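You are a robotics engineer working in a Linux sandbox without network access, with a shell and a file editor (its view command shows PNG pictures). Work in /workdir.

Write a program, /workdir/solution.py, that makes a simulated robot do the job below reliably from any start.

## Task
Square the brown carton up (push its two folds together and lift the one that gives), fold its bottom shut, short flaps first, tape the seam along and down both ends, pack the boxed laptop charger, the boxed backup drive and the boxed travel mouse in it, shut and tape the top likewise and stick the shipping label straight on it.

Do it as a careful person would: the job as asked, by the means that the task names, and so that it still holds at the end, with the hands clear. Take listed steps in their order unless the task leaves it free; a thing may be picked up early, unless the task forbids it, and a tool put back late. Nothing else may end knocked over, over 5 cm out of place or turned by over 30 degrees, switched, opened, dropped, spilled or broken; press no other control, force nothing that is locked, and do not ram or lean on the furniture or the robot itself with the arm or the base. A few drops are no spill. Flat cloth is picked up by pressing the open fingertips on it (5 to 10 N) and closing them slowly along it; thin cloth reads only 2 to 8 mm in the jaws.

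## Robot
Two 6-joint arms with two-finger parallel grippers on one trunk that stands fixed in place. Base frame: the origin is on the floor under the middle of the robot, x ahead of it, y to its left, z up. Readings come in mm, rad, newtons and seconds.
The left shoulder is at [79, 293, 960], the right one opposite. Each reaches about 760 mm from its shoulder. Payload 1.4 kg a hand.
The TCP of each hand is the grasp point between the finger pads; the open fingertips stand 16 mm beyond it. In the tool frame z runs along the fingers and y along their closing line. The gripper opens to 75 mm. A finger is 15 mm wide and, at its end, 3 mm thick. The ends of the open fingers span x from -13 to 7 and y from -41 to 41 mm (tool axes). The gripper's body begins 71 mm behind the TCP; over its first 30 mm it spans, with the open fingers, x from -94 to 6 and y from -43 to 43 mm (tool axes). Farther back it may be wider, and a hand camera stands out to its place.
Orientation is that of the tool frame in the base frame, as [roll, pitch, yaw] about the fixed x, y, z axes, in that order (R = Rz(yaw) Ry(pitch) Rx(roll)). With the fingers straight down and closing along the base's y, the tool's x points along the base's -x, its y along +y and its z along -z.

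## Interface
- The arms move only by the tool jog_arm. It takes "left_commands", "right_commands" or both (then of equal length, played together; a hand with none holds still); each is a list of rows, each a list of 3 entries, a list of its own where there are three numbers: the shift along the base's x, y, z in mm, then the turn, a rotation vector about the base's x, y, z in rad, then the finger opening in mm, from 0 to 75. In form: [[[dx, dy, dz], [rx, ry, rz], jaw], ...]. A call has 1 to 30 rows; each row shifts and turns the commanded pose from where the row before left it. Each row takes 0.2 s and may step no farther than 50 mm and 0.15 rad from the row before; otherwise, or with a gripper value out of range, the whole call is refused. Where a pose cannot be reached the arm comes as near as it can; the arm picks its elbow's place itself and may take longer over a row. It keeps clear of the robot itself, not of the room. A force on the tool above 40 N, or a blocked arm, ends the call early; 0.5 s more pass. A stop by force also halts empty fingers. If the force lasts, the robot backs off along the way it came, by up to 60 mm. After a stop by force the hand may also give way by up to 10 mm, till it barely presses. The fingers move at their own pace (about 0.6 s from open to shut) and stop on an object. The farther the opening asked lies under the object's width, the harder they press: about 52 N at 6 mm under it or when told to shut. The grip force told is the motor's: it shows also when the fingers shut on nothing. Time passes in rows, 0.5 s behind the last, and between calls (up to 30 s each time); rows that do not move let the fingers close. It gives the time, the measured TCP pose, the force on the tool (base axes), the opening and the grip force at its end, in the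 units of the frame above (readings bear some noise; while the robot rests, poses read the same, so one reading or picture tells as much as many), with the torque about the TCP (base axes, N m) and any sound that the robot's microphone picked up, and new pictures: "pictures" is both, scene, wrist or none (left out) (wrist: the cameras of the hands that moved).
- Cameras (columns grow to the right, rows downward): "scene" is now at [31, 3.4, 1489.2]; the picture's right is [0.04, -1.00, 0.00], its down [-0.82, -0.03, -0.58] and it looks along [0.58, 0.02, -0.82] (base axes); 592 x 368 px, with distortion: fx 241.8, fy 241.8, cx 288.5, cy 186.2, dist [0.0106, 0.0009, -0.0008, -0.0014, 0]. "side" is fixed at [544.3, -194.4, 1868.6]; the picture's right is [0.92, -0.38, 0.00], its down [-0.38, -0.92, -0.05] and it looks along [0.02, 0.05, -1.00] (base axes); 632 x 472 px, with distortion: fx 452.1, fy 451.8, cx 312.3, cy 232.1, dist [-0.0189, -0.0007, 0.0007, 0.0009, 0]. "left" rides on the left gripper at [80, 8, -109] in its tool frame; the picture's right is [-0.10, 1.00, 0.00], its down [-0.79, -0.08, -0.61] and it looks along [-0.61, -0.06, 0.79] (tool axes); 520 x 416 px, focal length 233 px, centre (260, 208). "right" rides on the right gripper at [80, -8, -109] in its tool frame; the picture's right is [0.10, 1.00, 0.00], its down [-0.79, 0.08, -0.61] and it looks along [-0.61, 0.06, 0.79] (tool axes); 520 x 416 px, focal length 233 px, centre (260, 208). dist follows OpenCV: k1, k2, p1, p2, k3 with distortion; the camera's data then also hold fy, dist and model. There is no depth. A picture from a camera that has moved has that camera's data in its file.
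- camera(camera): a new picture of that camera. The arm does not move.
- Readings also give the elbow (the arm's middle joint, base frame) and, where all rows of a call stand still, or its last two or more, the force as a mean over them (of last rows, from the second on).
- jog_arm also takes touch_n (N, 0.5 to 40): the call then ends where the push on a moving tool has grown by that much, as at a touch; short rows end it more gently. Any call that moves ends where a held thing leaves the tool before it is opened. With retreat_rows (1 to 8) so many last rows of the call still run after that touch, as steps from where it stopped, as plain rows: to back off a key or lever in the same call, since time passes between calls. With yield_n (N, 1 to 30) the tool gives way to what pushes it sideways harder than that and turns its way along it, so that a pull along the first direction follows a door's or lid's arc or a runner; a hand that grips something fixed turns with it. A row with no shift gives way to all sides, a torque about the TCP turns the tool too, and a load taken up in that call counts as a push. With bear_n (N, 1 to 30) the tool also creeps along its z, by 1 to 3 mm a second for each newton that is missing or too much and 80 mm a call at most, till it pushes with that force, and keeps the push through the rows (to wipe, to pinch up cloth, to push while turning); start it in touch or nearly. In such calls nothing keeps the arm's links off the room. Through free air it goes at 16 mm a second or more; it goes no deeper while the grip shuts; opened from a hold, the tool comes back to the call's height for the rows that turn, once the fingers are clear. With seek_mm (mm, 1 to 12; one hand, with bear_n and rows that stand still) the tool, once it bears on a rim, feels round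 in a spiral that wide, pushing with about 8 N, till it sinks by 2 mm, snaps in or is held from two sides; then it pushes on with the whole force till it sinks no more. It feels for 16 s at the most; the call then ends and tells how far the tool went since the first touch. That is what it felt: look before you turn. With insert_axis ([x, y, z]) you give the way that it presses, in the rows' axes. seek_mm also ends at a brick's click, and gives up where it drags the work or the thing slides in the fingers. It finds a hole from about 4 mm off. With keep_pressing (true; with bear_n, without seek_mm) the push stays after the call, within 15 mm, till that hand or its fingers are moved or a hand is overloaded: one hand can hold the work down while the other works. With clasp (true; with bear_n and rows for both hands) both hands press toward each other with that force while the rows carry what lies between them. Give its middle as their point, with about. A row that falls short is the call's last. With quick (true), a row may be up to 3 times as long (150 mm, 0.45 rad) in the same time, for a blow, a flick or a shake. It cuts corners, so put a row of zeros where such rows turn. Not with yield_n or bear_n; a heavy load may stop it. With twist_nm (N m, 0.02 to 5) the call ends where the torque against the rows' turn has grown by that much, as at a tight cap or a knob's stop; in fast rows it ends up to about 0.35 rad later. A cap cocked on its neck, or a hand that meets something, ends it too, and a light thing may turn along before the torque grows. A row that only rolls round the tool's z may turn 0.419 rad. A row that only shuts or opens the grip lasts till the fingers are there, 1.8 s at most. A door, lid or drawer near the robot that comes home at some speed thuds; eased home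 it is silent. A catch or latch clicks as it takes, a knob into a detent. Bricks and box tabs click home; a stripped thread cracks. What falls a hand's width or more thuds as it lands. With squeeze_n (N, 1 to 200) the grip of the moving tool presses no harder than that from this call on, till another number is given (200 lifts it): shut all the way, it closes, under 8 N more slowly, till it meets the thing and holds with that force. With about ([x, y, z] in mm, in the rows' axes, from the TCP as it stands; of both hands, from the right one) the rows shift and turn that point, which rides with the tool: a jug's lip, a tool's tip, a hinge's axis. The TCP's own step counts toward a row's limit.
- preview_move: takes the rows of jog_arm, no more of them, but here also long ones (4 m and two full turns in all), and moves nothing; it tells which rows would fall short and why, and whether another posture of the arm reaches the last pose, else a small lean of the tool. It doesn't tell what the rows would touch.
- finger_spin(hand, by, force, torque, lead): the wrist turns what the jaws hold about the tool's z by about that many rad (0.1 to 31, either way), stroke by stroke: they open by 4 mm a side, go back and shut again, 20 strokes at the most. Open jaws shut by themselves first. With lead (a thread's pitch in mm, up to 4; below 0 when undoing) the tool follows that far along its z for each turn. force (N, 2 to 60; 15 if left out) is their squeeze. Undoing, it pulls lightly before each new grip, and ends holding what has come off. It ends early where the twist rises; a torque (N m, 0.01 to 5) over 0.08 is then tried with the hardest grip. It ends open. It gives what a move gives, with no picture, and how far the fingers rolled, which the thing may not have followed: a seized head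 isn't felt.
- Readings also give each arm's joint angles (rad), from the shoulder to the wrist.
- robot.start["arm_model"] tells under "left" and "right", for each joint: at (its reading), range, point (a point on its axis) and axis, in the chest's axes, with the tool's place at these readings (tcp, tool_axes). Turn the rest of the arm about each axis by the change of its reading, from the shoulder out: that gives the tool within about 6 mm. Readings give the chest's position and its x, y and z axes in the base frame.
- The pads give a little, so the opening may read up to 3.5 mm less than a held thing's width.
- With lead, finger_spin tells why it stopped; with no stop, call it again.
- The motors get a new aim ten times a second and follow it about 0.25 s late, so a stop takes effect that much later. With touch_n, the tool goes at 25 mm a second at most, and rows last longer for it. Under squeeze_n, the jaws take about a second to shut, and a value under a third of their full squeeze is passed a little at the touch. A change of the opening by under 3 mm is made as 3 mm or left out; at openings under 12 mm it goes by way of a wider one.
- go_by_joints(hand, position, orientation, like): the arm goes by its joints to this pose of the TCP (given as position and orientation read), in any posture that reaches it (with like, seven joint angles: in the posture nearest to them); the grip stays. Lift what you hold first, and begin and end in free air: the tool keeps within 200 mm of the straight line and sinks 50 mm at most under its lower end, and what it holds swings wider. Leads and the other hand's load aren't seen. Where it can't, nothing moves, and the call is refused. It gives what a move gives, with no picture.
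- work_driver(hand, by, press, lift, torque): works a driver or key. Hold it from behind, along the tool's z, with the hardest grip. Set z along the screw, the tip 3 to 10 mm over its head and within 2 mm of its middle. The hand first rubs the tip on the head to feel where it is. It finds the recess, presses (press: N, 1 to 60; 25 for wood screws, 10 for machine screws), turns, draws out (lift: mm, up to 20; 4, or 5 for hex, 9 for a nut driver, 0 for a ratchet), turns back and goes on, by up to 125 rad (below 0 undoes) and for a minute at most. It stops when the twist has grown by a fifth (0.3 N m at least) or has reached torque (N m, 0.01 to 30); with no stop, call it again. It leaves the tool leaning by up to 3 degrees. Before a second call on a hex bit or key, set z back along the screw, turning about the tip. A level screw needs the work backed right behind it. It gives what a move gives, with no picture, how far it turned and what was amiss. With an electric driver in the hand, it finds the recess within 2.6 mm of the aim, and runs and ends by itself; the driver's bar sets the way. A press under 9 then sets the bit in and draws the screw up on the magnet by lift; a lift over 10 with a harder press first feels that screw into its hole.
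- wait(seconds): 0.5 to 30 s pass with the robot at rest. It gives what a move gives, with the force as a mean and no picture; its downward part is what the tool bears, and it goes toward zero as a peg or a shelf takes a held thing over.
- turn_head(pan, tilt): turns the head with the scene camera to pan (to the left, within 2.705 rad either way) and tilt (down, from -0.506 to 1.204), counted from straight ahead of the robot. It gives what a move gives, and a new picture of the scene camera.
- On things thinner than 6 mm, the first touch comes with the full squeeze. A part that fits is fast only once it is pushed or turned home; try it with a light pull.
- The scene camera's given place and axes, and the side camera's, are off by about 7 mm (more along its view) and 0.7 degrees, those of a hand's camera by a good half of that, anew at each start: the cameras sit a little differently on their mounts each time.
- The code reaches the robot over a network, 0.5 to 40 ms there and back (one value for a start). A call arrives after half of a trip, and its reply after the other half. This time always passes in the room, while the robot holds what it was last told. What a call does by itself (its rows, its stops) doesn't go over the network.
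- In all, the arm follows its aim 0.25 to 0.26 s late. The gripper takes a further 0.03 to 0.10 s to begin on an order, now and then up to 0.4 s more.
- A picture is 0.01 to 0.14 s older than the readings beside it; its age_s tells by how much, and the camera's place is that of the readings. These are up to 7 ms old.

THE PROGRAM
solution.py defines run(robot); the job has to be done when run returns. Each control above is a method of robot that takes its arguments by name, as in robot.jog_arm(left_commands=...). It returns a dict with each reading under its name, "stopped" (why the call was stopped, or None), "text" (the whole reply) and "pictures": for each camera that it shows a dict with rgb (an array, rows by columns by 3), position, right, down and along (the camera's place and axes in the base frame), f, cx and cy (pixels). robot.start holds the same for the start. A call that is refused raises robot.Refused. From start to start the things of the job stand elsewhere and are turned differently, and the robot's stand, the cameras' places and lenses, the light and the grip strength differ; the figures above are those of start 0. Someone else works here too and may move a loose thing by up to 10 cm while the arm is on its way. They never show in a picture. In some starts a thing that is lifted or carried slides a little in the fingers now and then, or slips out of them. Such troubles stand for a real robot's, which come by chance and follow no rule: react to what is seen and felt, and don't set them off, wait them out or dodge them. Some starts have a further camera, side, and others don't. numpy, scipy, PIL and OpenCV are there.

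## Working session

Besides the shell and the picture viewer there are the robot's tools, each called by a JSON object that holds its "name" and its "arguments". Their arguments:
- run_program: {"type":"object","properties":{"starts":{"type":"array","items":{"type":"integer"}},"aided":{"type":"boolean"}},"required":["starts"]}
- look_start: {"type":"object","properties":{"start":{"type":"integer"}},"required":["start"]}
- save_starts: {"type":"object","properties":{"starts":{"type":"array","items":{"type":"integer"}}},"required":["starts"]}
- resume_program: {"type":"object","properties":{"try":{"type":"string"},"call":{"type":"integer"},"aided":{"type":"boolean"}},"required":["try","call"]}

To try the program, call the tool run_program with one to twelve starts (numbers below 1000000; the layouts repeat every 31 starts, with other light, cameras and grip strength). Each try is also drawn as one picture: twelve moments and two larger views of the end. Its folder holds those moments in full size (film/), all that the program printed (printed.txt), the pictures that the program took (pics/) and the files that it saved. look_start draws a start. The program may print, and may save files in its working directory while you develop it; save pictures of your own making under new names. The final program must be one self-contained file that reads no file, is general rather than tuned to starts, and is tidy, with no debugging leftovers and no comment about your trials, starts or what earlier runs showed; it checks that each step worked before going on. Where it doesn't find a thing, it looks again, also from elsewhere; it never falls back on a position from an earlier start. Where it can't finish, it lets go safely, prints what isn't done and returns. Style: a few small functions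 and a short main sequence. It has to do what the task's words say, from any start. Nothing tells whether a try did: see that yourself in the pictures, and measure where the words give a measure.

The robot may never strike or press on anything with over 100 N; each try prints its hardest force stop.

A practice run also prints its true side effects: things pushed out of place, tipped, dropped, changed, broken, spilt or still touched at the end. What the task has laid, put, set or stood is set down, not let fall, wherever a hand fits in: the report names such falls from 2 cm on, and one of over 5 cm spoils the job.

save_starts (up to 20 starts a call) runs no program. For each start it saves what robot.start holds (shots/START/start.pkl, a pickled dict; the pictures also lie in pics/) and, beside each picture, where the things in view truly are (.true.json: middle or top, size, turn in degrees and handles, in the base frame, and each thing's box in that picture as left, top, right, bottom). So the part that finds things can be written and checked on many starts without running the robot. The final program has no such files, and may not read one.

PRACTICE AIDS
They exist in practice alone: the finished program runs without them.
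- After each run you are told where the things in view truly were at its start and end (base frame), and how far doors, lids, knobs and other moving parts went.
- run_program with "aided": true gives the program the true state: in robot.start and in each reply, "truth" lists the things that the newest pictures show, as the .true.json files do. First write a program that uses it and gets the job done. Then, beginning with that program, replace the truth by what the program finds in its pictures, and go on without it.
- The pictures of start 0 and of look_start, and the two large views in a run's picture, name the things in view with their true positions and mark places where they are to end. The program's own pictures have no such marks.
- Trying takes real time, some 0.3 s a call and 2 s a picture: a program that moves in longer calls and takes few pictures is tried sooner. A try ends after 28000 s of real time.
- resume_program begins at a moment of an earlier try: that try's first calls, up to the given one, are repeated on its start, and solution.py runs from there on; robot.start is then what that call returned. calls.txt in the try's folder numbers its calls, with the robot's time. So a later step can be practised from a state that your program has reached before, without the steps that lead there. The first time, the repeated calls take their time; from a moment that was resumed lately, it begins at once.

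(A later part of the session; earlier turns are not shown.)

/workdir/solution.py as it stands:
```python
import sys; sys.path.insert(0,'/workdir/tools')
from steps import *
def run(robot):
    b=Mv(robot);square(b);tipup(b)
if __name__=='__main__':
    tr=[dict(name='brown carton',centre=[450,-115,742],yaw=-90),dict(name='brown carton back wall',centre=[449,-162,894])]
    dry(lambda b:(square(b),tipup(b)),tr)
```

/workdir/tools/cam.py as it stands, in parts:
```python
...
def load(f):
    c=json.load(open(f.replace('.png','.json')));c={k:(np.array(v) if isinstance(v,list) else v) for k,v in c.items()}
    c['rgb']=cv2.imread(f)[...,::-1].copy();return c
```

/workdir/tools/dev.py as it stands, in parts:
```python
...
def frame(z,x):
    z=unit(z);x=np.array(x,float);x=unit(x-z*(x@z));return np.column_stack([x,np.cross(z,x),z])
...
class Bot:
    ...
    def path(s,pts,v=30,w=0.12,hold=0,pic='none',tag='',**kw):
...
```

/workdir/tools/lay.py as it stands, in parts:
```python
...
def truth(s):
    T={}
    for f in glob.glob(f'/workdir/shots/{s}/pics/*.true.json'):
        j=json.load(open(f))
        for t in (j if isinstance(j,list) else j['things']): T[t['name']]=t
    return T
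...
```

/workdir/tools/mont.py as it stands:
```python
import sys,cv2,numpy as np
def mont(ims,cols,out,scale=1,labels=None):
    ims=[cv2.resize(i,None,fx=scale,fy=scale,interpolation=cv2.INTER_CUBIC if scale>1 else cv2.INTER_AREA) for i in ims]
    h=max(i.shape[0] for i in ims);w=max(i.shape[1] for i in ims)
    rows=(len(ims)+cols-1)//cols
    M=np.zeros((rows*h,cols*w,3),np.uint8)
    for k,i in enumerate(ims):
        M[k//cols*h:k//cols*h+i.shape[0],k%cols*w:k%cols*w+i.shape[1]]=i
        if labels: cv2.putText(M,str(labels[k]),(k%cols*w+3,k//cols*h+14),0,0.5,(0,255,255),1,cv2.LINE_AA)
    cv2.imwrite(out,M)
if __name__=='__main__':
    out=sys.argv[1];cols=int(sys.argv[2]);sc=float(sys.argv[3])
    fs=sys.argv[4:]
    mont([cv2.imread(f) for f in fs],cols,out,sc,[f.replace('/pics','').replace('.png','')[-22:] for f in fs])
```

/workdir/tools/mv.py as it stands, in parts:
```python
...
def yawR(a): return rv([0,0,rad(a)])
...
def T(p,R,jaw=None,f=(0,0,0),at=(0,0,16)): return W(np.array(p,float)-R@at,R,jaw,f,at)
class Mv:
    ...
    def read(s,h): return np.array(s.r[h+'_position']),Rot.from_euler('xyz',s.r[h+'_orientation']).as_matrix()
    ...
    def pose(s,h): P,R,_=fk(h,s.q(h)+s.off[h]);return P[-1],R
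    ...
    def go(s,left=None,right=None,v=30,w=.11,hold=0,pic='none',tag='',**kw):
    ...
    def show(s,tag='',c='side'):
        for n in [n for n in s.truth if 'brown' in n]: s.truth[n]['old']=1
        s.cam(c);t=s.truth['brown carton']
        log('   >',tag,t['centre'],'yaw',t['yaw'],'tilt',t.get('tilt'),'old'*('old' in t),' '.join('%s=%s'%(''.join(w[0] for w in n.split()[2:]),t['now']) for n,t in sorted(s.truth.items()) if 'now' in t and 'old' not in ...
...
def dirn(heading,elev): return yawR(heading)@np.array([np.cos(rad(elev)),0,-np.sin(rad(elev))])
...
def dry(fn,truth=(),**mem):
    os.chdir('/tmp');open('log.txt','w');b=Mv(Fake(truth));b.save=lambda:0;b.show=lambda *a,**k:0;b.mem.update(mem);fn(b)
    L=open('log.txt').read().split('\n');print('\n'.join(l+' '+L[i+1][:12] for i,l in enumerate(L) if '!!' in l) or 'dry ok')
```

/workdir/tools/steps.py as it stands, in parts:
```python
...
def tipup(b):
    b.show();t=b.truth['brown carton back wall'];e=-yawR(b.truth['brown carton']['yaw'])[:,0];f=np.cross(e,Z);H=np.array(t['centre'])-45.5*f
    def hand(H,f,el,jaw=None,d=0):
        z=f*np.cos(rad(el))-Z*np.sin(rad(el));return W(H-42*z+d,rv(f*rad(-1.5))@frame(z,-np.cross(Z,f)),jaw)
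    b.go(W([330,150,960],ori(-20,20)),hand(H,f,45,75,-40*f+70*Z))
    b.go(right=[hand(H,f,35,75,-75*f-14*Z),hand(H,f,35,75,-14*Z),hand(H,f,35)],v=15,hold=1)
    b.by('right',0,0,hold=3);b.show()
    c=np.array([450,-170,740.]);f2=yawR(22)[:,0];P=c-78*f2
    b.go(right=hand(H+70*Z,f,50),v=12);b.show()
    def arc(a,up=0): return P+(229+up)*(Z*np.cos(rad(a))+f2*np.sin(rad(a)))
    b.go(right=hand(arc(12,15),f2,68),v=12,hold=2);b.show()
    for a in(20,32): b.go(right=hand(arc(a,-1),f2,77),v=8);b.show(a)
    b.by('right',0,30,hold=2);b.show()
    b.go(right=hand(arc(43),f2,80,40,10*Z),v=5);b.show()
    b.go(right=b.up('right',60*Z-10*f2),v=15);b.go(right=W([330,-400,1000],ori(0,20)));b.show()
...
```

```bash
cd /workdir; sed -i 's/hand(arc(a,-1),f2,77)/hand(arc(a,-1),f2,74)/; s/hand(arc(43),f2,80,40,10\*Z)/hand(arc(43),f2,74,40,10*Z)/' tools/steps.py; python3 solution.py; cat tools/lg; cat tools/last.py; cat tools/geo.py
```

```text
dry ok
#!/bin/bash
cut -c1-${2:-200} $(ls -d /workdir/runs/* | tail -1)/log.txt | tail -${1:-60} | sed -E 's/ +/ /g; s/\[ /[/g; s/\.0([],  ])/\1/g'
import sys,glob,os,subprocess
# last.py N cols scale [pattern] [run]
n,cols,sc=sys.argv[1:4];pat=sys.argv[4] if len(sys.argv)>4 else ''
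run=sys.argv[5] if len(sys.argv)>5 else sorted(glob.glob('/workdir/runs/*'))[-1]
fs=[f for f in sorted(glob.glob(run+'/pics/*.png')) if any(p in os.path.basename(f) for p in pat.split(','))][-int(n):]
subprocess.run(['python3','/workdir/tools/mont.py','/workdir/v/g.png',cols,sc]+fs);print(run,[os.path.basename(f) for f in fs])
from mv import *
def hand_spheres(jaw):
    S=[]
    for t in np.linspace(.15,1,6):
        for x in np.linspace(-13-81*t+4,3,2+int(4*t)):
            for k in(1,-1): S.append([x,k*(jaw/2+2+3*t),16-87*t,3+2*t])
    for x in(-84,-64,-44,-24,-4):
        for y in(-33,0,33):
            for z in(-81,-93): S.append([x,y,z,10])
    S+=[[-44,0,z,34] for z in(-115,-140,-166)]+[[x,0,-118+(x>40)*5,7] for x in(0,15,30,45,60)]+[[83,0,-109,21]]
    return np.array(S,float)
HS={j:hand_spheres(j) for j in(0,20,40,55,75)}
def spheres(h,w,arm=True):
    S=HS[min(HS,key=lambda j:abs(j-(w.jaw or 0)))];P=np.c_[S[:,:3]@w.R.T+w.p,S[:,3]]
    if arm:
        q,_=ik(h,w.p,w.R);J,_,_=fk(h,q)
        P=np.vstack([P]+[np.r_[J[2]+(J[3]-J[2])*t,36] for t in np.linspace(0,1,7)]+[np.r_[J[3]+(J[4]-J[3])*t,42] for t in(.5,1)])
    return P
def slab(c,R,half): return np.array(c,float),R,np.array(half,float)
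def carton(c,psi,top,flaps,tube=True):
    "c xy, psi heading of e, top = z of long hinge; flaps = angles (left,right,near,far); returns dict of slabs"
    e=yawR(psi)[:,0];f=np.cross(e,Z);c=np.r_[c[:2],0];B={}
    for n,o,d,w,z,a in(('left',e,105,75,top-4,flaps[0]),('right',-e,105,75,top-4,flaps[1]),('near',-f,75,105,top,flaps[2]),('far',f,75,105,top,flaps[3])):
        t=np.cross(Z,o);B[n+' wall']=slab(c+o*(d+1.75)+Z*(z+740)/2,np.c_[o,t,Z],(1.75,w,(z-740)/2))
        a=rad(a);u=Z*np.cos(a)-o*np.sin(a);m=o*np.cos(a)+Z*np.sin(a)
        B[n]=slab(c+o*d+Z*z+38*u+1.75*m,np.c_[m,t,u],(1.75,w-2,38))
    return B
def dist(P,s):
    c,R,h=s;q=np.abs((P[:,:3]-c)@R)-h;return (np.linalg.norm(np.maximum(q,0),axis=1)+np.minimum(q.max(1),0)-P[:,3]).min()
def clear(h,w,B,skip=()):
    P=spheres(h,w);return min([(dist(P,s)+3)*5 if n in skip else dist(P,s) for n,s in B.items()]+[(P[:,2]-P[:,3]).min()-740+12])
def between(P,Q): return (np.linalg.norm(P[:,None,:3]-Q[None,:,:3],axis=2)-P[:,3,None]-Q[None,:,3]).min()
def mg(h,w):
    a,r=margin(h,w.p,w.R);return min(np.degrees(a),r/2)
def best(h,poses,n=4,heads=range(-120,150,15),els=range(25,91,10),rolls=range(-180,180,30),cap=20):
    "poses(R) -> list of (W, slabs, skip)"
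    res=[]
    for hd in heads:
        for el in els:
            for ro in rolls:
                L=poses(ori(hd,90-el,ro));m=min(mg(h,w) for w,_,_ in L)
                if m>4: res.append((round(min(m*1.5,cap*1.5,*[clear(h,w,B,s) for w,B,s in L])),round(m),hd,el,ro))
    return sorted(res)[::-1][:n]
```

{"name": "resume_program", "arguments": {"try": "017_start1", "call": 9, "aided": true}}

```text
start 1: the program ran to its end; ended at 83 s after 62 calls; force stops 0; side effects: none; picture: runs/027_start1/film.png
truly, at the start (base frame, mm): brown carton middle [450.0, -115.0, 742.0], turned -90.0 degrees; boxed laptop charger middle [350.0, 186.0, 757.0], turned 62.0 degrees; brown carton inside top [410.0, -115.0, 818.0], turned -90.0 degrees; boxed backup drive middle [489.0, 132.0, 752.0], turned -122.0 degrees; boxed travel mouse middle [402.0, 323.0, 758.0], turned 32.0 degrees; shipping label middle [614.0, 120.0, 815.0], turned -90.0 degrees; brown carton left bottom flap middle [370.0, -85.0, 748.0], turned to 0.0 degrees (shut 90.0, open 0.0); brown carton front bottom flap middle [366.0, -115.0, 742.0], turned to 0.0 degrees (shut 90.0, open 0.0); brown carton left wall middle [450.0, -85.0, 748.0], turned to 2.0 degrees (shut 90.0, open 0.0); brown carton back bottom flap middle [366.0, -265.0, 751.0], turned to 0.0 degrees (shut 90.0, open 0.0); brown carton back wall middle [450.0, -265.0, 751.0], turned to 178.0 degrees (shut 90.0, open 0.0); brown carton left top flap middle [530.0, -85.0, 748.0], turned to 0.0 degrees (shut 90.0, open 0.0); brown carton front top flap middle [534.0, -115.0, 742.0], turned to 0.0 degrees (shut 90.0, open 0.0); brown carton back top flap middle [534.0, -265.0, 751.0], turned to 0.0 degrees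 (shut 90.0, open 0.0); label feeder middle [640.0, 120.0, 777.0], turned -90.0 degrees
truly, at the end (base frame, mm): brown carton middle [454.0, -107.0, 742.0], turned -90.0 degrees; boxed laptop charger middle [350.0, 186.0, 757.0], turned 62.0 degrees; brown carton inside top [415.0, -107.0, 818.0], turned -90.0 degrees; boxed backup drive middle [489.0, 132.0, 752.0], turned -122.0 degrees; boxed travel mouse middle [402.0, 323.0, 758.0], turned 32.0 degrees; shipping label middle [614.0, 120.0, 815.0], turned -90.0 degrees; brown carton back bottom flap middle [370.0, -252.0, 783.0], turned to 0.0 degrees (shut 90.0, open 0.0); brown carton right bottom flap middle [374.0, -285.0, 760.0], turned to -0.0 degrees (shut 90.0, open 0.0); red tape gun middle [396.0, -585.0, 769.0], turned 34.0 degrees; brown carton left bottom flap middle [374.0, -74.0, 764.0], turned to -0.0 degrees (shut 90.0, open 0.0); brown carton back wall middle [454.0, -253.0, 783.0], turned to 165.8 degrees (shut 90.0, open 0.0); brown carton right wall middle [454.0, -286.0, 760.0], turned to 14.2 degrees (shut 90.0, open 0.0); brown carton left wall middle [454.0, -74.0, 764.0], turned to 14.2 degrees (shut 90.0, open 0.0); brown carton front bottom flap middle [370.0, -107.0, 742.0], turned to 0.6 degrees (shut 90.0, open 0.0); brown carton back top flap middle [538.0, -253.0, 783.0], turned to 0.0 degrees (shut 90.0, open 0.0); brown carton left top flap middle [534.0, -75.0, 764.0], turned to -0.0 degrees (shut 90.0, open 0.0)
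truly, parts that move: brown carton left bottom flap turns from 90 (shut) to 0 (open) degrees: 0 at the start, 0 to 0 on the way, -0 at the end; brown carton front bottom flap turns from 90 (shut) to 0 (open) degrees: 0 at the start, 0 to 0.6 on the way, 0.6 at the end; brown carton left wall turns from 90 (shut) to 0 (open) degrees: 2 at the start, 2 to 38.5 on the way, 14.2 at the end; brown carton back bottom flap turns from 90 (shut) to 0 (open) degrees: 0 at the start, 0 to 0 on the way, 0 at the end; brown carton back wall turns from 90 (shut) to 0 (open) degrees: 178 at the start, 141.5 to 178 on the way, 165.8 at the end; brown carton left top flap turns from 90 (shut) to 0 (open) degrees: 0 at the start, 0 to 0 on the way, -0 at the end; brown carton front top flap turns from 90 (shut) to 0 (open) degrees: 0 at the start, 0 to 1.3 on the way, 1 at the end; brown carton back top flap turns from 90 (shut) to 0 (open) degrees: 0 at the start, 0 to 0 on the way, 0 at the end
```

```bash
cd /workdir; tools/lg 75 170; python3 tools/last.py 24 6 0.4 side
```

```text
 22.7 r [450 -358 741] e [0 8 2] [2 0 0] F [-2 1 1] g50 
 23.9 l [449 -2 740] e [-1 5 0] [1 0 0] F [-1 7 10] g0 
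 23.9 r [450 -350 740] e [0 8 1] [2 0 0] F [1 -6 1] g50 
 25 l [448 -2 740] e [-2 5 0] [1 0 0] F [3 7 11] g0 
 25 r [450 -348 741] e [0 2 -1] [1 0 0] F [1 -12 1] g51 
 25.9 l [448 -3 740] e [-2 4 0] [1 0 0] F [1 8 9] g0 
 25.9 r [450 -348 741] e [0 0 -1] [1 0 0] F [1 -14 2] g51 
 26.9 l [448 -3 741] e [-2 4 1] [1 0 0] F [2 8 10] g0 
 26.9 r [452 -347 744] e [2 0 -5] [1 -1 1] F [1 -14 -2] g51 
 > 6 [454, -102, 744] yaw -90 tilt 0 lw=2 
 28 l [448 -3 741] e [-2 4 1] [1 0 0] F [0 9 10] g0 
 28 r [455 -346 756] e [5 0 -4] [0 -1 1] F [1 -14 0] g51 
 > 10 [454, -102, 747] yaw -89 tilt 2 lw=2 
 29.2 l [448 -2 740] e [-2 5 0] [1 0 0] F [-2 9 8] g0 
 29.2 r [455 -345 769] e [5 -1 -4] [0 -2 1] F [2 -14 0] g51 
 > 15 [455, -102, 751] yaw -89 tilt 4 lw=2 
 30.8 l [449 -2 741] e [-1 5 1] [1 0 0] F [0 5 10] g0 
 30.8 r [457 -343 793] e [7 -8 -5] [-2 -2 1] F [0 -11 2] g51 
 > 25 [455, -101, 758] yaw -89 tilt 8 lw=2 
 32.7 l [449 -1 740] e [-1 6 0] [1 1 0] F [1 5 9] g0 
 32.7 r [459 -337 822] e [9 -22 -9] [-5 -3 2] F [2 -14 1] g51 
 > 40 [455, -99, 767] yaw -89 tilt 13 lw=2 
 34.6 l [448 -2 740] e [-2 5 0] [1 1 0] F [2 6 12] g0 
 34.6 r [461 -327 849] e [11 -40 -10] [-10 -3 3] F [1 -18 4] g51 
 > 55 [456, -96, 775] yaw -89 tilt 17 lw=2 
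 36.4 l [449 -1 740] e [-1 6 0] [1 1 1] F [1 7 13] g0 
 36.4 r [463 -319 861] e [13 -68 -9] [-17 -3 4] F [0 -26 7] g52 
 > 70 [456, -95, 778] yaw -88 tilt 19 lw=2 
 38.1 l [449 -1 742] e [-1 6 2] [1 1 1] F [1 2 4] g0 stopped in row 6 (right hand): the arm was blocked (hand on something outsi 
 38.1 r [463 -308 867] e [13 -92 -6] [-20 -4 4] F [-2 0 -1] g50 stopped in row 6 (right hand): the arm was blocked (hand on something outsi 
 > 85 [455, -100, 755] yaw -89 tilt 6 lw=37.7 
 41.8 l [448 -1 739] e [-2 6 -1] [1 1 1] F [-1 8 11] g0 
 41.8 r [455 -194 870] e [5 -6 -3] [-2 -1 2] F [-1 -1 1] g50 
 > 97 [454, -107, 742] yaw -90 tilt 0 lw=14.2 
 44.7 l [449 123 865] e [-1 0 -5] [1 0 1] F [2 -1 -1] g0 
 46.4 r [454 -161 858] e [4 -11 -5] [-3 -1 2] F [-2 0 0] g50 
 > 115 [454, -107, 742] yaw -90 tilt 0 lw=14.2 
 48.4 r [453 -120 830] e [3 -11 -5] [-3 0 2] F [-3 -1 -1] g50 
 > 137 [454, -107, 742] yaw -90 tilt 0 lw=14.2 
 49.2 r [453 -120 830] e [3 -11 -4] [-3 -1 1] F [-2 -1 0] g50 
 > 137 [454, -107, 742] yaw -90 tilt 0 lw=14.2 
 50.7 r [456 -150 851] e [6 -11 -7] [-4 -1 0] F [3 1 0] g50 
 > 120 [454, -107, 742] yaw -90 tilt 0 lw=14.2 
 52.3 r [456 -181 866] e [6 -10 -4] [-3 -1 0] F [2 0 0] g50 
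 > 105 [454, -107, 742] yaw -90 tilt 0 lw=14.2 
 53.6 r [455 -203 869] e [5 -9 -5] [-3 -1 1] F [2 0 0] g50 
 > 95 [454, -107, 742] yaw -90 tilt 0 lw=14.2 
 54.7 r [453 -216 872] e [3 -7 -2] [-3 0 1] F [2 1 0] g50 
 > 88 [454, -107, 742] yaw -90 tilt 0 lw=14.2 
 57.1 r [455 -277 923] e [5 -7 -1] [-3 -1 0] F [-1 1 0] g50 
 > [454, -107, 742] yaw -90 tilt 0 lw=14.2 
 > [454, -107, 742] yaw -90 tilt 0 lw=14.2 
 61.5 l [335 147 944] e [0 -2 -1] [0 0 0] F [2 0 0] g0 
 61.5 r [349 -258 869] e [-1 -5 -3] [0 -1 0] F [2 0 0] g75 
 !! margin -4 right [299. -253. 793.] [0.74, 0.61, 3.12, -1.36, 2.19, -1.11] 447
 63.1 r [330 -258 819] e [-58 -5 21] [-1 4 1] F [0 0 2] g75 ['right hand out of reach, approached as far as the arm can: row 5 (row 5: joint 3 at its end (1 is at 
 !! margin 0 right [317. -258. 829.] [0.62, 0.02, 3.06, -0.71, 2.07, -1.21] 432
 64.4 r [331 -257 820] e [1 1 1] [0 -1 0] F [0 0 1] g0 
 > [454, -107, 742] yaw -90 tilt 0 lw=14.2 
 !! margin 3 right [325. -257. 836.] [0.58, -0.05, 3.01, -0.56, 2.04, -1.22] 419
 66.6 r [397 -255 879] e [5 -2 7] [1 -3 -1] F [-1 0 0] g0 
 > [454, -107, 742] yaw -90 tilt 0 lw=14.2 
 70.1 r [418 -186 1006] e [2 -2 3] [0 -2 -1] F [-1 -1 -1] g0 
 > [454, -107, 742] yaw -90 tilt 0 lw=14.2 
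 71.7 r [447 -174 982] e [4 -1 3] [0 -2 -1] F [-2 -1 0] g0 
 > 20 [454, -107, 742] yaw -90 tilt 0 lw=14.2 
 73.5 r [482 -160 962] e [-1 -3 3] [0 -1 -1] F [-1 -1 -1] g0 
 > 32 [454, -107, 742] yaw -90 tilt 0 lw=14.2 
 75 r [484 -160 962] e [0 -3 4] [0 -1 -1] F [0 0 0] g30 
 > [454, -107, 742] yaw -90 tilt 0 lw=14.2 
 77.2 r [516 -146 946] e [0 -2 4] [0 -1 -1] F [-1 0 -1] g40 
 > [454, -107, 742] yaw -90 tilt 0 lw=14.2 
 78.8 r [513 -148 1004] e [6 -1 1] [0 -2 -1] F [-1 0 0] g40 
 82.9 r [338 -406 988] e [2 -6 3] [-2 0 -1] F [1 0 1] g40 
 > [454, -107, 742] yaw -90 tilt 0 lw=14.2 
/workdir/runs/027_start1 ['028_side.png', '030_side.png', '032_side.png', '035_side.png', '037_side.png', '039_side.png', '042_side.png', '045_side.png', '048_side.png', '050_side.png', '052_side.png', '054_side.png', '057_side.png', '059_side.png', '061_side.png', '062_side.png', '067_side.png', '070_side.png', '072_side.png', '075_side.png', '077_side.png', '079_side.png', '082_side.png', '086_side.png']
```

View /workdir/runs/027_start1/film.png

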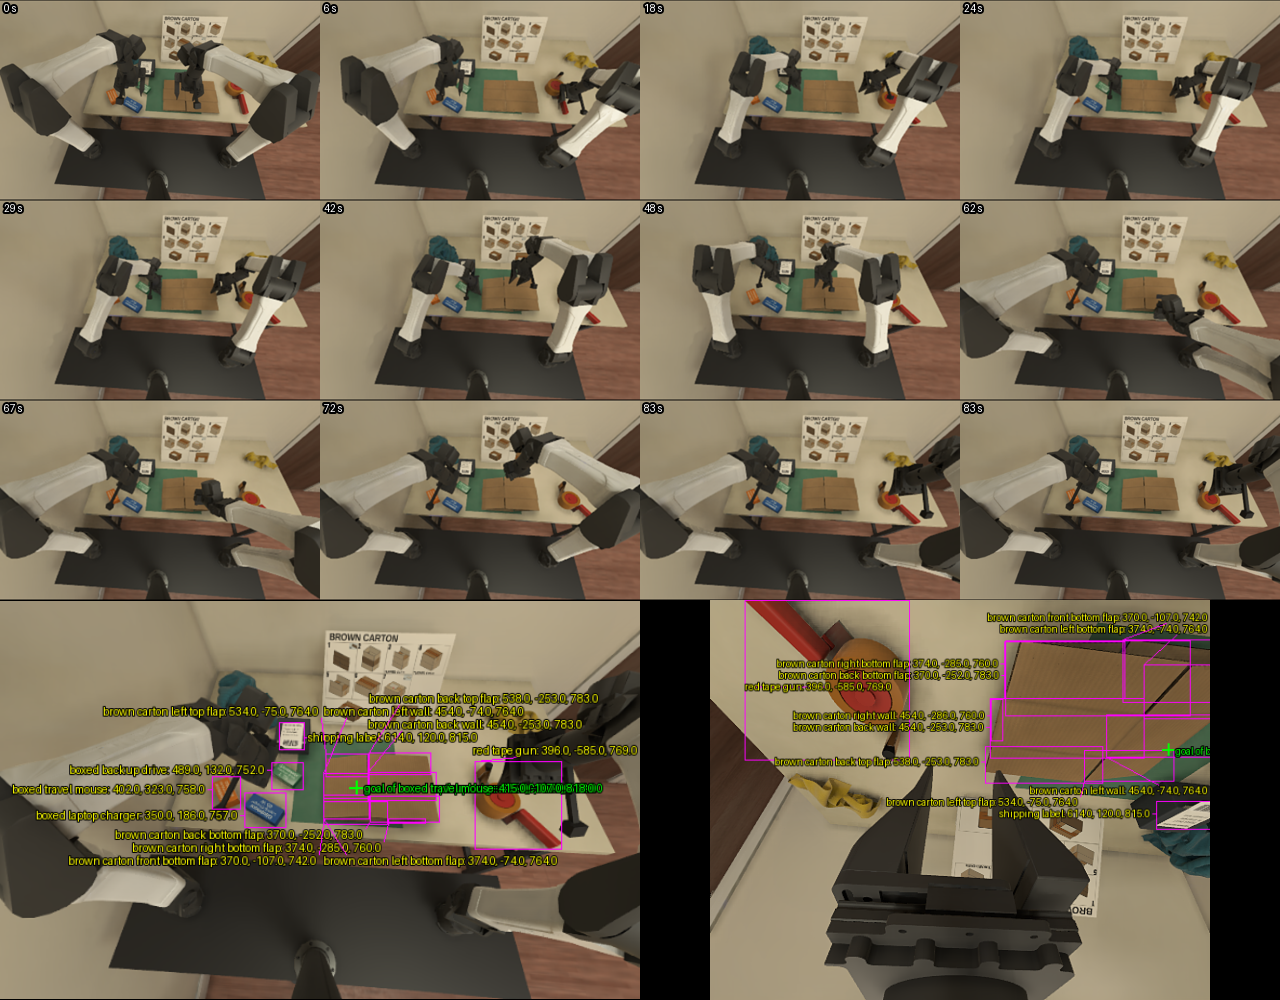

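```bash
cd /workdir; ls runs/; ls runs/005*; cat tools/exp_sq.py; python3 - <<'E'
import json
for t in json.load(open('/workdir/shots/1/pics/000_side.true.json')) if isinstance(json.load(open('/workdir/shots/1/pics/000_side.true.json')),list) else json.load(open('/workdir/shots/1/pics/000_side.true.json'))['things']:
    if 'brown' in t['name']: print({k:v for k,v in t.items() if k!='box'})
E
```

```text
003_start0
004_start0
005_start1
006_start1
007_start1
008_start1
009_start1
009_start3
009_start6
010_start1
011_start1
012_start1
013_start1
014_start1
015_start1
016_start1
017_start1
018_start1
019_start1
020_start1
021_start1
022_start1
023_start1
024_start1
025_start1
026_start1
027_start1
calls.txt
film
film.png
pics
printed.txt
solution.py
import sys; sys.path.insert(0,'/workdir/tools')
from mv import *
def gunpose(b):
    g=b.truth['red tape gun'];G=yawR(g['yaw']);return np.array(g['centre'])+G@[38.5,9.5,0],G
def park(b):
    b.go(W([330,150,950],D),W([330,-480,920],ori(0,10)),hold=1,pic='both')
    O,G=gunpose(b);H=O+G@GRIP;R=G@ori(0,10)
    b.go(right=W(H-R@[0,0,70],R,55));b.go(right=W(H,R),v=15,hold=1);b.by('right',0,0,hold=3)
    b.load['right']=(4.5,R.T@G@[90,20,0])
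    G2=yawR(35);H2=np.array([350,-640,769.]);R2=G2@ori(0,10)
    b.go(right=[W(H+35*Z,R),W(H2+35*Z,R2)],v=20);b.go(right=W(H2,R2),v=10);b.load['right']=(0,np.zeros(3));b.by('right',0,hold=2);b.by('right',0,55,hold=3)
    b.by('right',70*Z,pic='wrist');log(b.truth['red tape gun'])
def square(b):
    t=b.truth['brown carton'];u=yawR(t['yaw'])[:,0];C=np.array(t['centre'])*[1,1,0]+740*Z;a=np.cross(Z,u)
    A=C-107*u;P=C+107*u+2*Z
    RL=frame(dirn(t['yaw'],57),-a)
    def V(th,f,out=0):
        th=rad(th);d=u*np.cos(th)+Z*np.sin(th);n=u*np.sin(th)-Z*np.cos(th)
        el=max(50,np.degrees(np.arccos(22*np.sin(th)/34))*(th>np.pi/2));R=frame(dirn(t['yaw']+180,el),-a)
        at=np.array([-3,17*np.sign(-R[2,1]),16]);k=min(22,2+np.degrees(th)/2)
        return T(P+(153-k)*d+2*n+out*u,R,34,f,at)
    s=V(1.5,0*Z,15)
    b.go(T(A-10*u+60*Z,RL,0),W(s.p+60*Z,s.R,34))
    b.go(T(A-6*u,RL,0,-6*Z),W(s.p,s.R,None,-1*Z,s.at),v=12,hold=1);b.show()
    b.go(T(A-2*u,RL,0,-8*Z+5*u),V(1.5,-5*u-Z),v=5,hold=1);b.show()
    for th in(10,20,30,45,60,75,90):
        f=-8*u if th<30 else -5*u-(8*Z if th==90 else 0)
        b.go(right=V(th,f),v=10);b.show(th)
    b.go(left=T(A-110*u+90*Z,RL));b.show()
    b.go(left=W([330,150,950],D))
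    for th in(105,120,130,140):
        b.go(right=V(th,-12*Z-2*u),v=10);b.show(th)
    b.go(right=[V(th,-6*Z) for th in(125,110,95)],v=15);b.show()
    b.go(right=b.up('right',60*u+40*Z),v=15);b.show()
    b.go(right=W([330,-400,950],D),hold=2);b.show()
def run(robot):
    b=Mv(robot);park(b);square(b)
{'name': 'brown carton', 'centre': [450.0, -115.0, 742.0], 'size': [210.0, 91.0, 4.0], 'yaw': -90.0, 'tilt': 0, 'foot_top_z': [740.0, 743.0]}
{'name': 'brown carton inside', 'top': [410.0, -115.0, 818.0], 'size': [198.0, 138.0], 'yaw': -90.0}
{'name': 'brown carton left bottom flap', 'centre': [370.0, -85.0, 748.0], 'handles': [[340.0, -109.0, 749.0]], 'moves': 'turns', 'axis': [0.0, -1.0, 0.03], 'pivot': [408.0, -85.0, 748.0], 'now': 0.0, 'shut_open': [90.0, 0.0]}
{'name': 'brown carton front bottom flap', 'centre': [366.0, -115.0, 742.0], 'handles': [[336.0, -81.0, 742.0]], 'moves': 'turns', 'axis': [0.0, 1.0, 0.0], 'pivot': [404.0, -115.0, 742.0], 'now': 0.0, 'shut_open': [90.0, 0.0]}
{'name': 'brown carton left wall', 'centre': [450.0, -85.0, 748.0], 'moves': 'turns', 'axis': [-1.0, 0.0, 0.0], 'pivot': [450.0, -160.0, 749.0], 'now': 2.0, 'shut_open': [90.0, 0.0]}
{'name': 'brown carton back bottom flap', 'centre': [366.0, -265.0, 751.0], 'handles': [[336.0, -299.0, 751.0]], 'moves': 'turns', 'axis': [0.0, -1.0, 0.0], 'pivot': [404.0, -265.0, 751.0], 'now': 0.0, 'shut_open': [90.0, 0.0]}
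{'name': 'brown carton back wall', 'centre': [450.0, -265.0, 751.0], 'moves': 'turns', 'axis': [-1.0, 0.0, 0.0], 'pivot': [450.0, -370.0, 749.0], 'now': 178.0, 'shut_open': [90.0, 0.0]}
{'name': 'brown carton left top flap', 'centre': [530.0, -85.0, 748.0], 'handles': [[560.0, -85.0, 748.0]], 'moves': 'turns', 'axis': [0.0, 1.0, -0.03], 'pivot': [492.0, -85.0, 748.0], 'now': 0.0, 'shut_open': [90.0, 0.0]}
{'name': 'brown carton front top flap', 'centre': [534.0, -115.0, 742.0], 'handles': [[564.0, -115.0, 742.0]], 'moves': 'turns', 'axis': [0.0, -1.0, 0.0], 'pivot': [496.0, -115.0, 742.0], 'now': 0.0, 'shut_open': [90.0, 0.0]}
{'name': 'brown carton back top flap', 'centre': [534.0, -265.0, 751.0], 'handles': [[564.0, -265.0, 751.0]], 'moves': 'turns', 'axis': [0.0, 1.0, 0.0], 'pivot': [496.0, -265.0, 751.0], 'now': 0.0, 'shut_open': [90.0, 0.0]}
```

```bash
cd /workdir; cut -c1-150 runs/019_start1/log.txt | head -44 | sed -E 's/ +/ /g'; cat runs/005*/solution.py 2>/dev/null | head -50
```

```text
 18.0 l [449 7 798] e [-1 5 -2] [1 0 0] F [-1 2 0] g0 
 18.0 r [ 446 -379 813] e [-1 -5 -2] [-2 -1 1] F [-2 1 1] g34 
 19.9 l [447 -1 741] e [-3 5 -1] [ 1 0 -1] F [0 1 4] g0 
 19.9 r [ 449 -391 740] e [-1 -4 -1] [-1 0 1] F [0 1 2] g34 
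 21.9 l [448 -1 740] e [-2 5 0] [1 0 0] F [ 2 3 12] g0 
 21.9 r [ 448 -364 738] e [-2 -6 -3] [-1 0 1] F [ 2 -4 4] g34 
 > [450.0, -115.0, 742.0] yaw -90.0 tilt 0 lw=2.0 
 23.0 l [447 -1 740] e [-3 5 0] [1 0 0] F [-1 4 9] g0 
 23.0 r [ 451 -367 745] e [1 5 1] [1 0 0] F [-2 0 0] g34 
 > (1.5, array([ 450., -217., 742.])) [450.0, -115.0, 743.0] yaw -90.0 tilt 1 lw=2.0 
 24.0 l [447 -2 740] e [-3 4 0] [1 1 0] F [0 6 9] g0 
 24.0 r [ 450 -354 748] e [ 0 13 3] [ 3 1 -1] F [1 0 0] g34 
 > (2, array([ 450., -204., 742.])) [450.0, -103.0, 742.0] yaw -90.0 tilt 0 lw=2.0 
 25.2 l [447 -2 741] e [-3 4 1] [1 1 0] F [-2 7 7] g0 
 25.2 r [ 449 -349 748] e [-1 4 0] [1 0 0] F [ 1 -10 1] g34 
 > (3, array([ 450., -200., 742.])) [450.0, -102.0, 742.0] yaw -90.0 tilt 0 lw=2.0 
 26.1 l [447 -3 741] e [-3 3 1] [1 1 0] F [2 8 8] g0 
 26.1 r [ 449 -348 747] e [-1 1 0] [1 0 0] F [ 1 -14 2] g35 
 > (3, array([ 450., -199., 742.])) [450.0, -102.0, 742.0] yaw -90.0 tilt 0 lw=2.0 
 27.3 l [447 -3 741] e [-3 3 1] [1 1 0] F [0 9 9] g0 
 27.3 r [ 453 -347 751] e [ 3 -1 -5] [ 0 -1 1] F [ 2 -14 -1] g35 
 > (6, array([ 450., -200., 742.])) [452.0, -102.0, 742.0] yaw -90.0 tilt 0 lw=3.0 
 28.5 l [447 -3 741] e [-3 3 1] [1 1 0] F [1 9 9] g0 
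 28.5 r [ 456 -347 760] e [ 6 -3 -6] [ 0 -2 1] F [ 2 -13 -1] g35 
 > (10, array([ 450., -202., 742.])) [453.0, -102.0, 742.0] yaw -89.0 tilt 0 lw=6.6 
 29.6 l [447 -3 741] e [-3 3 1] [1 1 0] F [1 9 9] g0 
 29.6 r [ 457 -344 772] e [ 7 -3 -5] [ 0 -2 1] F [ 1 -15 0] g35 
 > (15, array([ 450., -205., 742.])) [453.0, -102.0, 742.0] yaw -89.0 tilt 0 lw=11.1 
 30.8 l [447 -2 740] e [-3 4 0] [1 1 0] F [-2 7 8] g0 
 30.8 r [ 457 -343 783] e [ 7 -4 -6] [-1 -2 1] F [ 2 -12 0] g35 
 > (20, array([ 450., -205., 742.])) [453.0, -102.0, 742.0] yaw -89.0 tilt 0 lw=15.4 
 32.4 l [447 -2 740] e [-3 4 0] [1 1 0] F [-2 7 9] g0 
 32.4 r [ 457 -336 799] e [ 7 -12 -9] [-2 -2 1] F [ 2 -13 1] g35 
 > (30, array([ 450., -205., 742.])) [453.0, -102.0, 742.0] yaw -89.0 tilt 0 lw=22.4 
 34.2 l [447 -2 741] e [-3 4 1] [1 1 0] F [1 5 9] g0 
 34.2 r [ 457 -322 824] e [ 7 -23 -9] [-5 -3 2] F [ 3 -17 8] g35 
 > (45, array([ 450., -205., 742.])) [453.0, -102.0, 742.0] yaw -89.0 tilt 0 lw=33.8 
 35.9 l [447 0 739] e [-3 6 -1] [1 1 0] F [-1 6 10] g0 
 35.9 r [ 456 -298 848] e [ 6 -26 -6] [-6 -2 2] F [ 3 -18 16] g34 
 > (60, array([ 450., -205., 742.])) [453.0, -102.0, 742.0] yaw -89.0 tilt 0 lw=47.6 
 37.7 l [447 0 739] e [-3 6 -1] [1 1 0] F [ 0 6 10] g0 
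 37.7 r [ 455 -228 885] e [ 5 13 17] [ 5 0 -1] F [ 2 -4 13] g33 
 > (75, array([ 450., -205., 742.])) [452.0, -103.0, 743.0] yaw -89.0 tilt 1 lw=81.6 
 39.5 l [447 0 739] e [-3 6 -1] [0 1 0] F [ 2 10 9] g0 
import sys; sys.path.insert(0,'/workdir/tools')
from dev import *
def tip(p,R): return np.array(p,float)-R@[0,0,16]
def run(robot):
    b=Bot(robot)
    RL=ori(-70,45,-90);RR=ori(40,25,0)
    for r in(-90,90): print(r,ori(-70,45,r)[:,0],ik('left',[450,10,750],ori(-70,45,r)))
    RL=ori(-70,45,90)
    A=np.array([450,-10,740.]);B=np.array([450,-370,740.])
    b.path([{'left':(tip(A+[0,15,60],RL),RL,0),'right':(tip(B+[0,-20,60],RR),RR,0)}],hold=2,pic='both')
    for h in('left','right'):
        b.by(h,[0,0,-40],hold=1)
        for i in range(7): b.by(h,[0,0,-4],hold=2)
    b.cam('left');b.cam('right');b.cam('side')
    for i in range(4):
        b.by('right',[0,10,0],hold=1);b.cam('side');b.carton()
    P=np.array([450,-205,742.])
    for a in [5,10,20,30,45,60,75,90,105,120]:
        t=np.radians(a);r=145 if a<40 else 135
        b.go('right',tip(P+[0,-r*np.cos(t),r*np.sin(t)-4],RR),v=10,hold=1)
        b.cam('side');print(a,[(b.truth['brown carton '+n].get('now')) for n in('left wall','back wall')],b.truth['brown carton']['centre'])
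    b.by('right',[0,-120,20],v=10,hold=2,pic='both');b.cam('side');b.carton()
    b.by('left',[0,60,120],v=15,hold=2,pic='both');b.cam('side');b.carton()
    robot.wait(seconds=20);b.cam('side');b.carton()
```

```bash
cd /workdir
cat > solution.py <<'E'
import sys; sys.path.insert(0,'/workdir/tools')
from steps import *
def trial(b,eL,eR,zL=0,zR=0,side='y'):
    t=b.truth['brown carton'];u=yawR(t['yaw'])[:,0];C=np.array(t['centre'])*[1,1,0]+740*Z;a=np.cross(Z,u)
    A=C-108*u+zL*Z;B=C+258*u+zR*Z
    RL=frame(dirn(t['yaw'],eL),-a);RR=frame(dirn(t['yaw']+180,eR),-a)
    L=lambda f,d=0:T(A+d,RL,0,f);R=lambda f,d=0:T(B+d,RR,0,f)
    b.go(L(0*Z,30*Z-15*u),R(0*Z,30*Z+15*u))
    b.go(L(-3*Z*(zL==0),-10*u),R(-2*Z*(zR==0),10*u),v=12,hold=1)
    for F in(3,5):
        b.go(L(-2*Z*(zL==0)+F*u),R(-F*u),v=5,hold=1)
    up=0;log('TRIAL',eL,eR,zL,zR)
    for F in(5,5,9,14,20):
        for h,P in(('left',A),('right',B)):
            p,Rm=b.pose(h);P+=((p+16*Rm[:,2]-P)@u)*u*.8
        b.go(L(-3*Z*(zL==0)+F*u),R(-F*u,up*Z),v=5,hold=1)
        if up: 
            b.show(F)
            if b.truth['brown carton left wall']['now']>3.5: break
        up=13
    b.go(L(3*u),R(-3*u),v=5);b.go(L(0*u,-15*u),R(0*u,15*u),v=8);b.go(L(0*u,-15*u+30*Z),R(0*u,15*u+30*Z));b.show('end')
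def run(robot):
    b=Mv(robot);b.show()
    for c in[(80,80),(90,90),(70,90),(90,70),(100,90),(70,70)]: trial(b,*c)
if __name__=='__main__':
    tr=[dict(name='brown carton',centre=[450,-115,742],yaw=-90),dict(name='brown carton left wall',centre=[449,-162,894],now=2)]
    dry(lambda b:[trial(b,*c) for c in[(80,80),(90,90),(70,90),(90,70),(100,90),(70,70)]],tr)
E
python3 solution.py
```

```text
  !! margin 3 left [450. -46. 756.] [0.64, 1.37, 0.53, 1.05, 1.34, 0.67] 5  7.0 l [456 
  !! margin -5 left [450. -72. 756.] [0.69, 1.51, 0.24, 1.13, 1.29, 0.72] -10  8.0 l [ 449
  !! margin -16 left [ 450. -109.  756.] [0.74, 1.51, 0.23, 1.05, 1.24, 0.76] -33  9.0 l [ 433
  !! margin -16 left [ 450. -109.  756.] [0.72, 1.51, 0.24, 1.24, 1.41, 0.73] -33  10.0 l [ 42
  !! margin -14 left [ 450. -101.  756.] [0.71, 1.51, 0.24, 1.26, 1.42, 0.72] -28  11.0 l [432
  !! margin -13 left [450. -94. 786.] [0.7, 1.45, 0.24, 1.33, 1.44, 0.71] -26  12.0 l [430
  !! margin -9 left [450. -68. 786.] [0.67, 1.45, 0.24, 1.37, 1.47, 0.68] -17  13.0 l [450
  !! margin 5 left [450.   3. 756.] [0.6, 1.32, 0.62, 1.2, 1.58, 0.6] 9  14.0 l [451
  !! margin 2 left [450.  -7. 756.] [0.62, 1.39, 0.47, 1.25, 1.54, 0.63] 3  15.0 l [453
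  !! margin 2 left [450.  -7. 756.] [0.62, 1.39, 0.47, 1.23, 1.51, 0.64] 3  16.0 l [454
  !! margin -3 left [450. -23. 756.] [0.65, 1.5, 0.24, 1.34, 1.52, 0.66] -6  17.0 l [449
  !! margin -7 left [450. -36. 756.] [0.67, 1.5, 0.24, 1.34, 1.52, 0.68] -14  18.0 l [443
  !! margin -10 left [450. -45. 756.] [0.68, 1.5, 0.24, 1.29, 1.47, 0.7] -20  19.0 l [441
  !! margin -16 left [450. -65. 756.] [0.72, 1.5, 0.24, 1.23, 1.42, 0.73] -32  20.0 l [ 43
  !! margin -25 left [450. -93. 756.] [0.76, 1.5, 0.23, 1.16, 1.36, 0.75] -50  21.0 l [ 42
  !! margin -25 left [450. -93. 756.] [0.74, 1.51, 0.24, 1.36, 1.54, 0.74] -50  22.0 l [415
  !! margin -23 left [450. -86. 756.] [0.73, 1.51, 0.24, 1.38, 1.55, 0.73] -45  23.0 l [420
  !! margin -22 left [450. -78. 786.] [0.72, 1.45, 0.24, 1.45, 1.57, 0.72] -43  24.0 l [418
  !! margin -8 left [450. -55. 786.] [0.67, 1.45, 0.24, 1.4, 1.5, 0.67] -16  25.0 l [450
  !! margin 2 left [450. -91. 755.] [0.68, 1.4, 0.48, 0.82, 1.11, 0.76] 4  33.0 l [ 45
  !! margin 2 left [450. -91. 755.] [0.68, 1.4, 0.49, 0.86, 1.14, 0.75] 4  34.0 l [ 45
  !! margin 4 left [450. -83. 755.] [0.65, 1.35, 0.6, 0.96, 1.28, 0.68] 8  35.0 l [450
  !! margin 4 left [450. -13. 786.] [0.6, 1.26, 0.61, 1.22, 1.5, 0.6] 9  37.0 l [450
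  !! margin 5 left [450.   3. 756.] [0.6, 1.32, 0.62, 1.2, 1.58, 0.6] 9  38.0 l [451
  !! margin 2 left [450.  -7. 756.] [0.62, 1.39, 0.47, 1.25, 1.54, 0.63] 3  39.0 l [453
  !! margin 2 left [450.  -7. 756.] [0.62, 1.39, 0.47, 1.23, 1.51, 0.64] 3  40.0 l [454
  !! margin -3 left [450. -23. 756.] [0.65, 1.5, 0.24, 1.34, 1.52, 0.66] -6  41.0 l [449
  !! margin -7 left [450. -36. 756.] [0.67, 1.5, 0.24, 1.34, 1.52, 0.68] -14  42.0 l [443
  !! margin -10 left [450. -45. 756.] [0.68, 1.5, 0.24, 1.29, 1.47, 0.7] -20  43.0 l [441
  !! margin -16 left [450. -65. 756.] [0.72, 1.5, 0.24, 1.23, 1.42, 0.73] -32  44.0 l [ 43
  !! margin -25 left [450. -93. 756.] [0.76, 1.5, 0.23, 1.16, 1.36, 0.75] -50  45.0 l [ 42
  !! margin -25 left [450. -93. 756.] [0.74, 1.51, 0.24, 1.36, 1.54, 0.74] -50  46.0 l [415
  !! margin -23 left [450. -86. 756.] [0.73, 1.51, 0.24, 1.38, 1.55, 0.73] -45  47.0 l [420
  !! margin -22 left [450. -78. 786.] [0.72, 1.45, 0.24, 1.45, 1.57, 0.72] -43  48.0 l [418
  !! margin -18 left [450. -57. 786.] [0.7, 1.45, 0.24, 1.48, 1.6, 0.7] -37  49.0 l [440
  !! margin -9 left [450.   0. 756.] [0.65, 1.51, 0.24, 1.49, 1.71, 0.66] -17  50.0 l [437
  !! margin -12 left [450. -10. 756.] [0.67, 1.51, 0.24, 1.46, 1.67, 0.68] -23  51.0 l [434
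  !! margin -12 left [450. -10. 756.] [0.67, 1.51, 0.24, 1.44, 1.65, 0.68] -23  52.0 l [436
  !! margin -13 left [450. -15. 756.] [0.68, 1.51, 0.24, 1.44, 1.65, 0.69] -27  53.0 l [433
  !! margin -14 left [450. -19. 756.] [0.68, 1.51, 0.24, 1.44, 1.65, 0.69] -29  54.0 l [431
  !! margin -15 left [450. -21. 756.] [0.69, 1.51, 0.24, 1.39, 1.6, 0.71] -30  55.0 l [433
  !! margin -20 left [450. -36. 756.] [0.72, 1.51, 0.24, 1.34, 1.55, 0.73] -40  56.0 l [429
  !! margin -28 left [450. -61. 756.] [0.76, 1.51, 0.23, 1.27, 1.48, 0.74] -57  57.0 l [ 42
  !! margin -28 left [450. -61. 756.] [0.74, 1.51, 0.24, 1.47, 1.67, 0.74] -57  58.0 l [410
  !! margin -26 left [450. -54. 756.] [0.72, 1.51, 0.24, 1.49, 1.68, 0.73] -52  59.0 l [415
  !! margin -25 left [450. -46. 786.] [0.71, 1.46, 0.24, 1.56, 1.7, 0.72] -49  60.0 l [417
  !! margin -13 left [450. -34. 786.] [0.67, 1.45, 0.24, 1.5, 1.63, 0.67] -26  61.0 l [450
  !! margin 2 left [450. -91. 755.] [0.68, 1.4, 0.48, 0.82, 1.11, 0.76] 4  69.0 l [ 45
  !! margin 2 left [450. -91. 755.] [0.68, 1.4, 0.49, 0.86, 1.14, 0.75] 4  70.0 l [ 45
  !! margin 4 left [450. -83. 755.] [0.65, 1.35, 0.6, 0.96, 1.28, 0.68] 8  71.0 l [450
```

```bash
cd /workdir; sed -i "s/for i,l in enumerate(L) if '!!' in l) or 'dry ok')/for i,l in enumerate(L) if '!!' in l)[:900] or 'dry ok')/" tools/mv.py
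python3 - <<'E'
s=open('solution.py').read()
s=s.replace("RL=frame(dirn(t['yaw'],eL),-a);RR=frame(dirn(t['yaw']+180,eR),-a)","RL=frame(dirn(t['yaw'],eL)+.4*a,-a);RR=frame(dirn(t['yaw']+180,eR)+.2*a,-a)")
s=s.replace("P+=((p+16*Rm[:,2]-P)@u)*u*.8","P+=((p+16*Rm[:,2]-P)@u)*u*.8*(not isinstance(b.robot,Fake))")
open('solution.py','w').write(s)
E
python3 solution.py
```

```text
dry ok
```

{"name": "resume_program", "arguments": {"try": "017_start1", "call": 9, "aided": true}}

```text
start 1: the program ran to its end; ended at 102 s after 103 calls; force stops 0; side effects: none; picture: runs/028_start1/film.png
truly, at the start (base frame, mm): brown carton middle [450.0, -115.0, 742.0], turned -90.0 degrees; boxed laptop charger middle [350.0, 186.0, 757.0], turned 62.0 degrees; brown carton inside top [410.0, -115.0, 818.0], turned -90.0 degrees; boxed backup drive middle [489.0, 132.0, 752.0], turned -122.0 degrees; boxed travel mouse middle [402.0, 323.0, 758.0], turned 32.0 degrees; shipping label middle [614.0, 120.0, 815.0], turned -90.0 degrees; brown carton left bottom flap middle [370.0, -85.0, 748.0], turned to 0.0 degrees (shut 90.0, open 0.0); brown carton front bottom flap middle [366.0, -115.0, 742.0], turned to 0.0 degrees (shut 90.0, open 0.0); brown carton left wall middle [450.0, -85.0, 748.0], turned to 2.0 degrees (shut 90.0, open 0.0); brown carton back bottom flap middle [366.0, -265.0, 751.0], turned to 0.0 degrees (shut 90.0, open 0.0); brown carton back wall middle [450.0, -265.0, 751.0], turned to 178.0 degrees (shut 90.0, open 0.0); brown carton left top flap middle [530.0, -85.0, 748.0], turned to 0.0 degrees (shut 90.0, open 0.0); brown carton front top flap middle [534.0, -115.0, 742.0], turned to 0.0 degrees (shut 90.0, open 0.0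); brown carton back top flap middle [534.0, -265.0, 751.0], turned to 0.0 degrees (shut 90.0, open 0.0); label feeder middle [640.0, 120.0, 777.0], turned -90.0 degrees
truly, at the end (base frame, mm): brown carton middle [467.0, -37.0, 742.0], turned -92.0 degrees; boxed laptop charger middle [350.0, 186.0, 757.0], turned 62.0 degrees; brown carton inside top [428.0, -36.0, 818.0], turned -92.0 degrees; boxed backup drive middle [494.0, 137.0, 752.0], turned -121.0 degrees; boxed travel mouse middle [402.0, 323.0, 758.0], turned 32.0 degrees; shipping label middle [614.0, 120.0, 815.0], turned -90.0 degrees; brown carton left wall middle [469.0, -7.0, 748.0], turned to 2.0 degrees (shut 90.0, open 0.0); brown carton right wall middle [460.0, -217.0, 744.0], turned to 2.0 degrees (shut 90.0, open 0.0); brown carton left bottom flap middle [389.0, -4.0, 748.0], turned to 0.0 degrees (shut 90.0, open 0.0); brown carton back wall middle [461.0, -187.0, 751.0], turned to 178.0 degrees (shut 90.0, open 0.0); brown carton right bottom flap middle [380.0, -214.0, 744.0], turned to -0.0 degrees (shut 90.0, open 0.0); brown carton left top flap middle [549.0, -10.0, 748.0], turned to -0.0 degrees (shut 90.0, open 0.0); brown carton front bottom flap middle [384.0, -34.0, 742.0], turned to 0.1 degrees (shut 90.0, open 0.0); brown carton back bottom flap middle [378.0, -183.0, 751.0], turned to 0.0 degrees (shut 90.0, open 0.0); brown carton back top flap middle [545.0, -190.0, 751.0], turned to 0.0 degrees (shut 90.0, open 0.0); brown carton front top flap middle [551.0, -40.0, 742.0], turned to 0.0 degrees (shut 90.0, open 0.0)
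truly, parts that move: brown carton left bottom flap turns from 90 (shut) to 0 (open) degrees: 0 at the start, 0 to 0 on the way, 0 at the end; brown carton front bottom flap turns from 90 (shut) to 0 (open) degrees: 0 at the start, 0 to 0.1 on the way, 0.1 at the end; brown carton left wall turns from 90 (shut) to 0 (open) degrees: 2 at the start, 2 to 7.2 on the way, 2 at the end; brown carton back bottom flap turns from 90 (shut) to 0 (open) degrees: 0 at the start, 0 to 0 on the way, 0 at the end; brown carton back wall turns from 90 (shut) to 0 (open) degrees: 178 at the start, 172.8 to 178 on the way, 178 at the end; brown carton left top flap turns from 90 (shut) to 0 (open) degrees: 0 at the start, 0 to 0 on the way, -0 at the end; brown carton front top flap turns from 90 (shut) to 0 (open) degrees: 0 at the start, 0 to 0.1 on the way, 0 at the end; brown carton back top flap turns from 90 (shut) to 0 (open) degrees: 0 at the start, 0 to 0 on the way, 0 at the end
```

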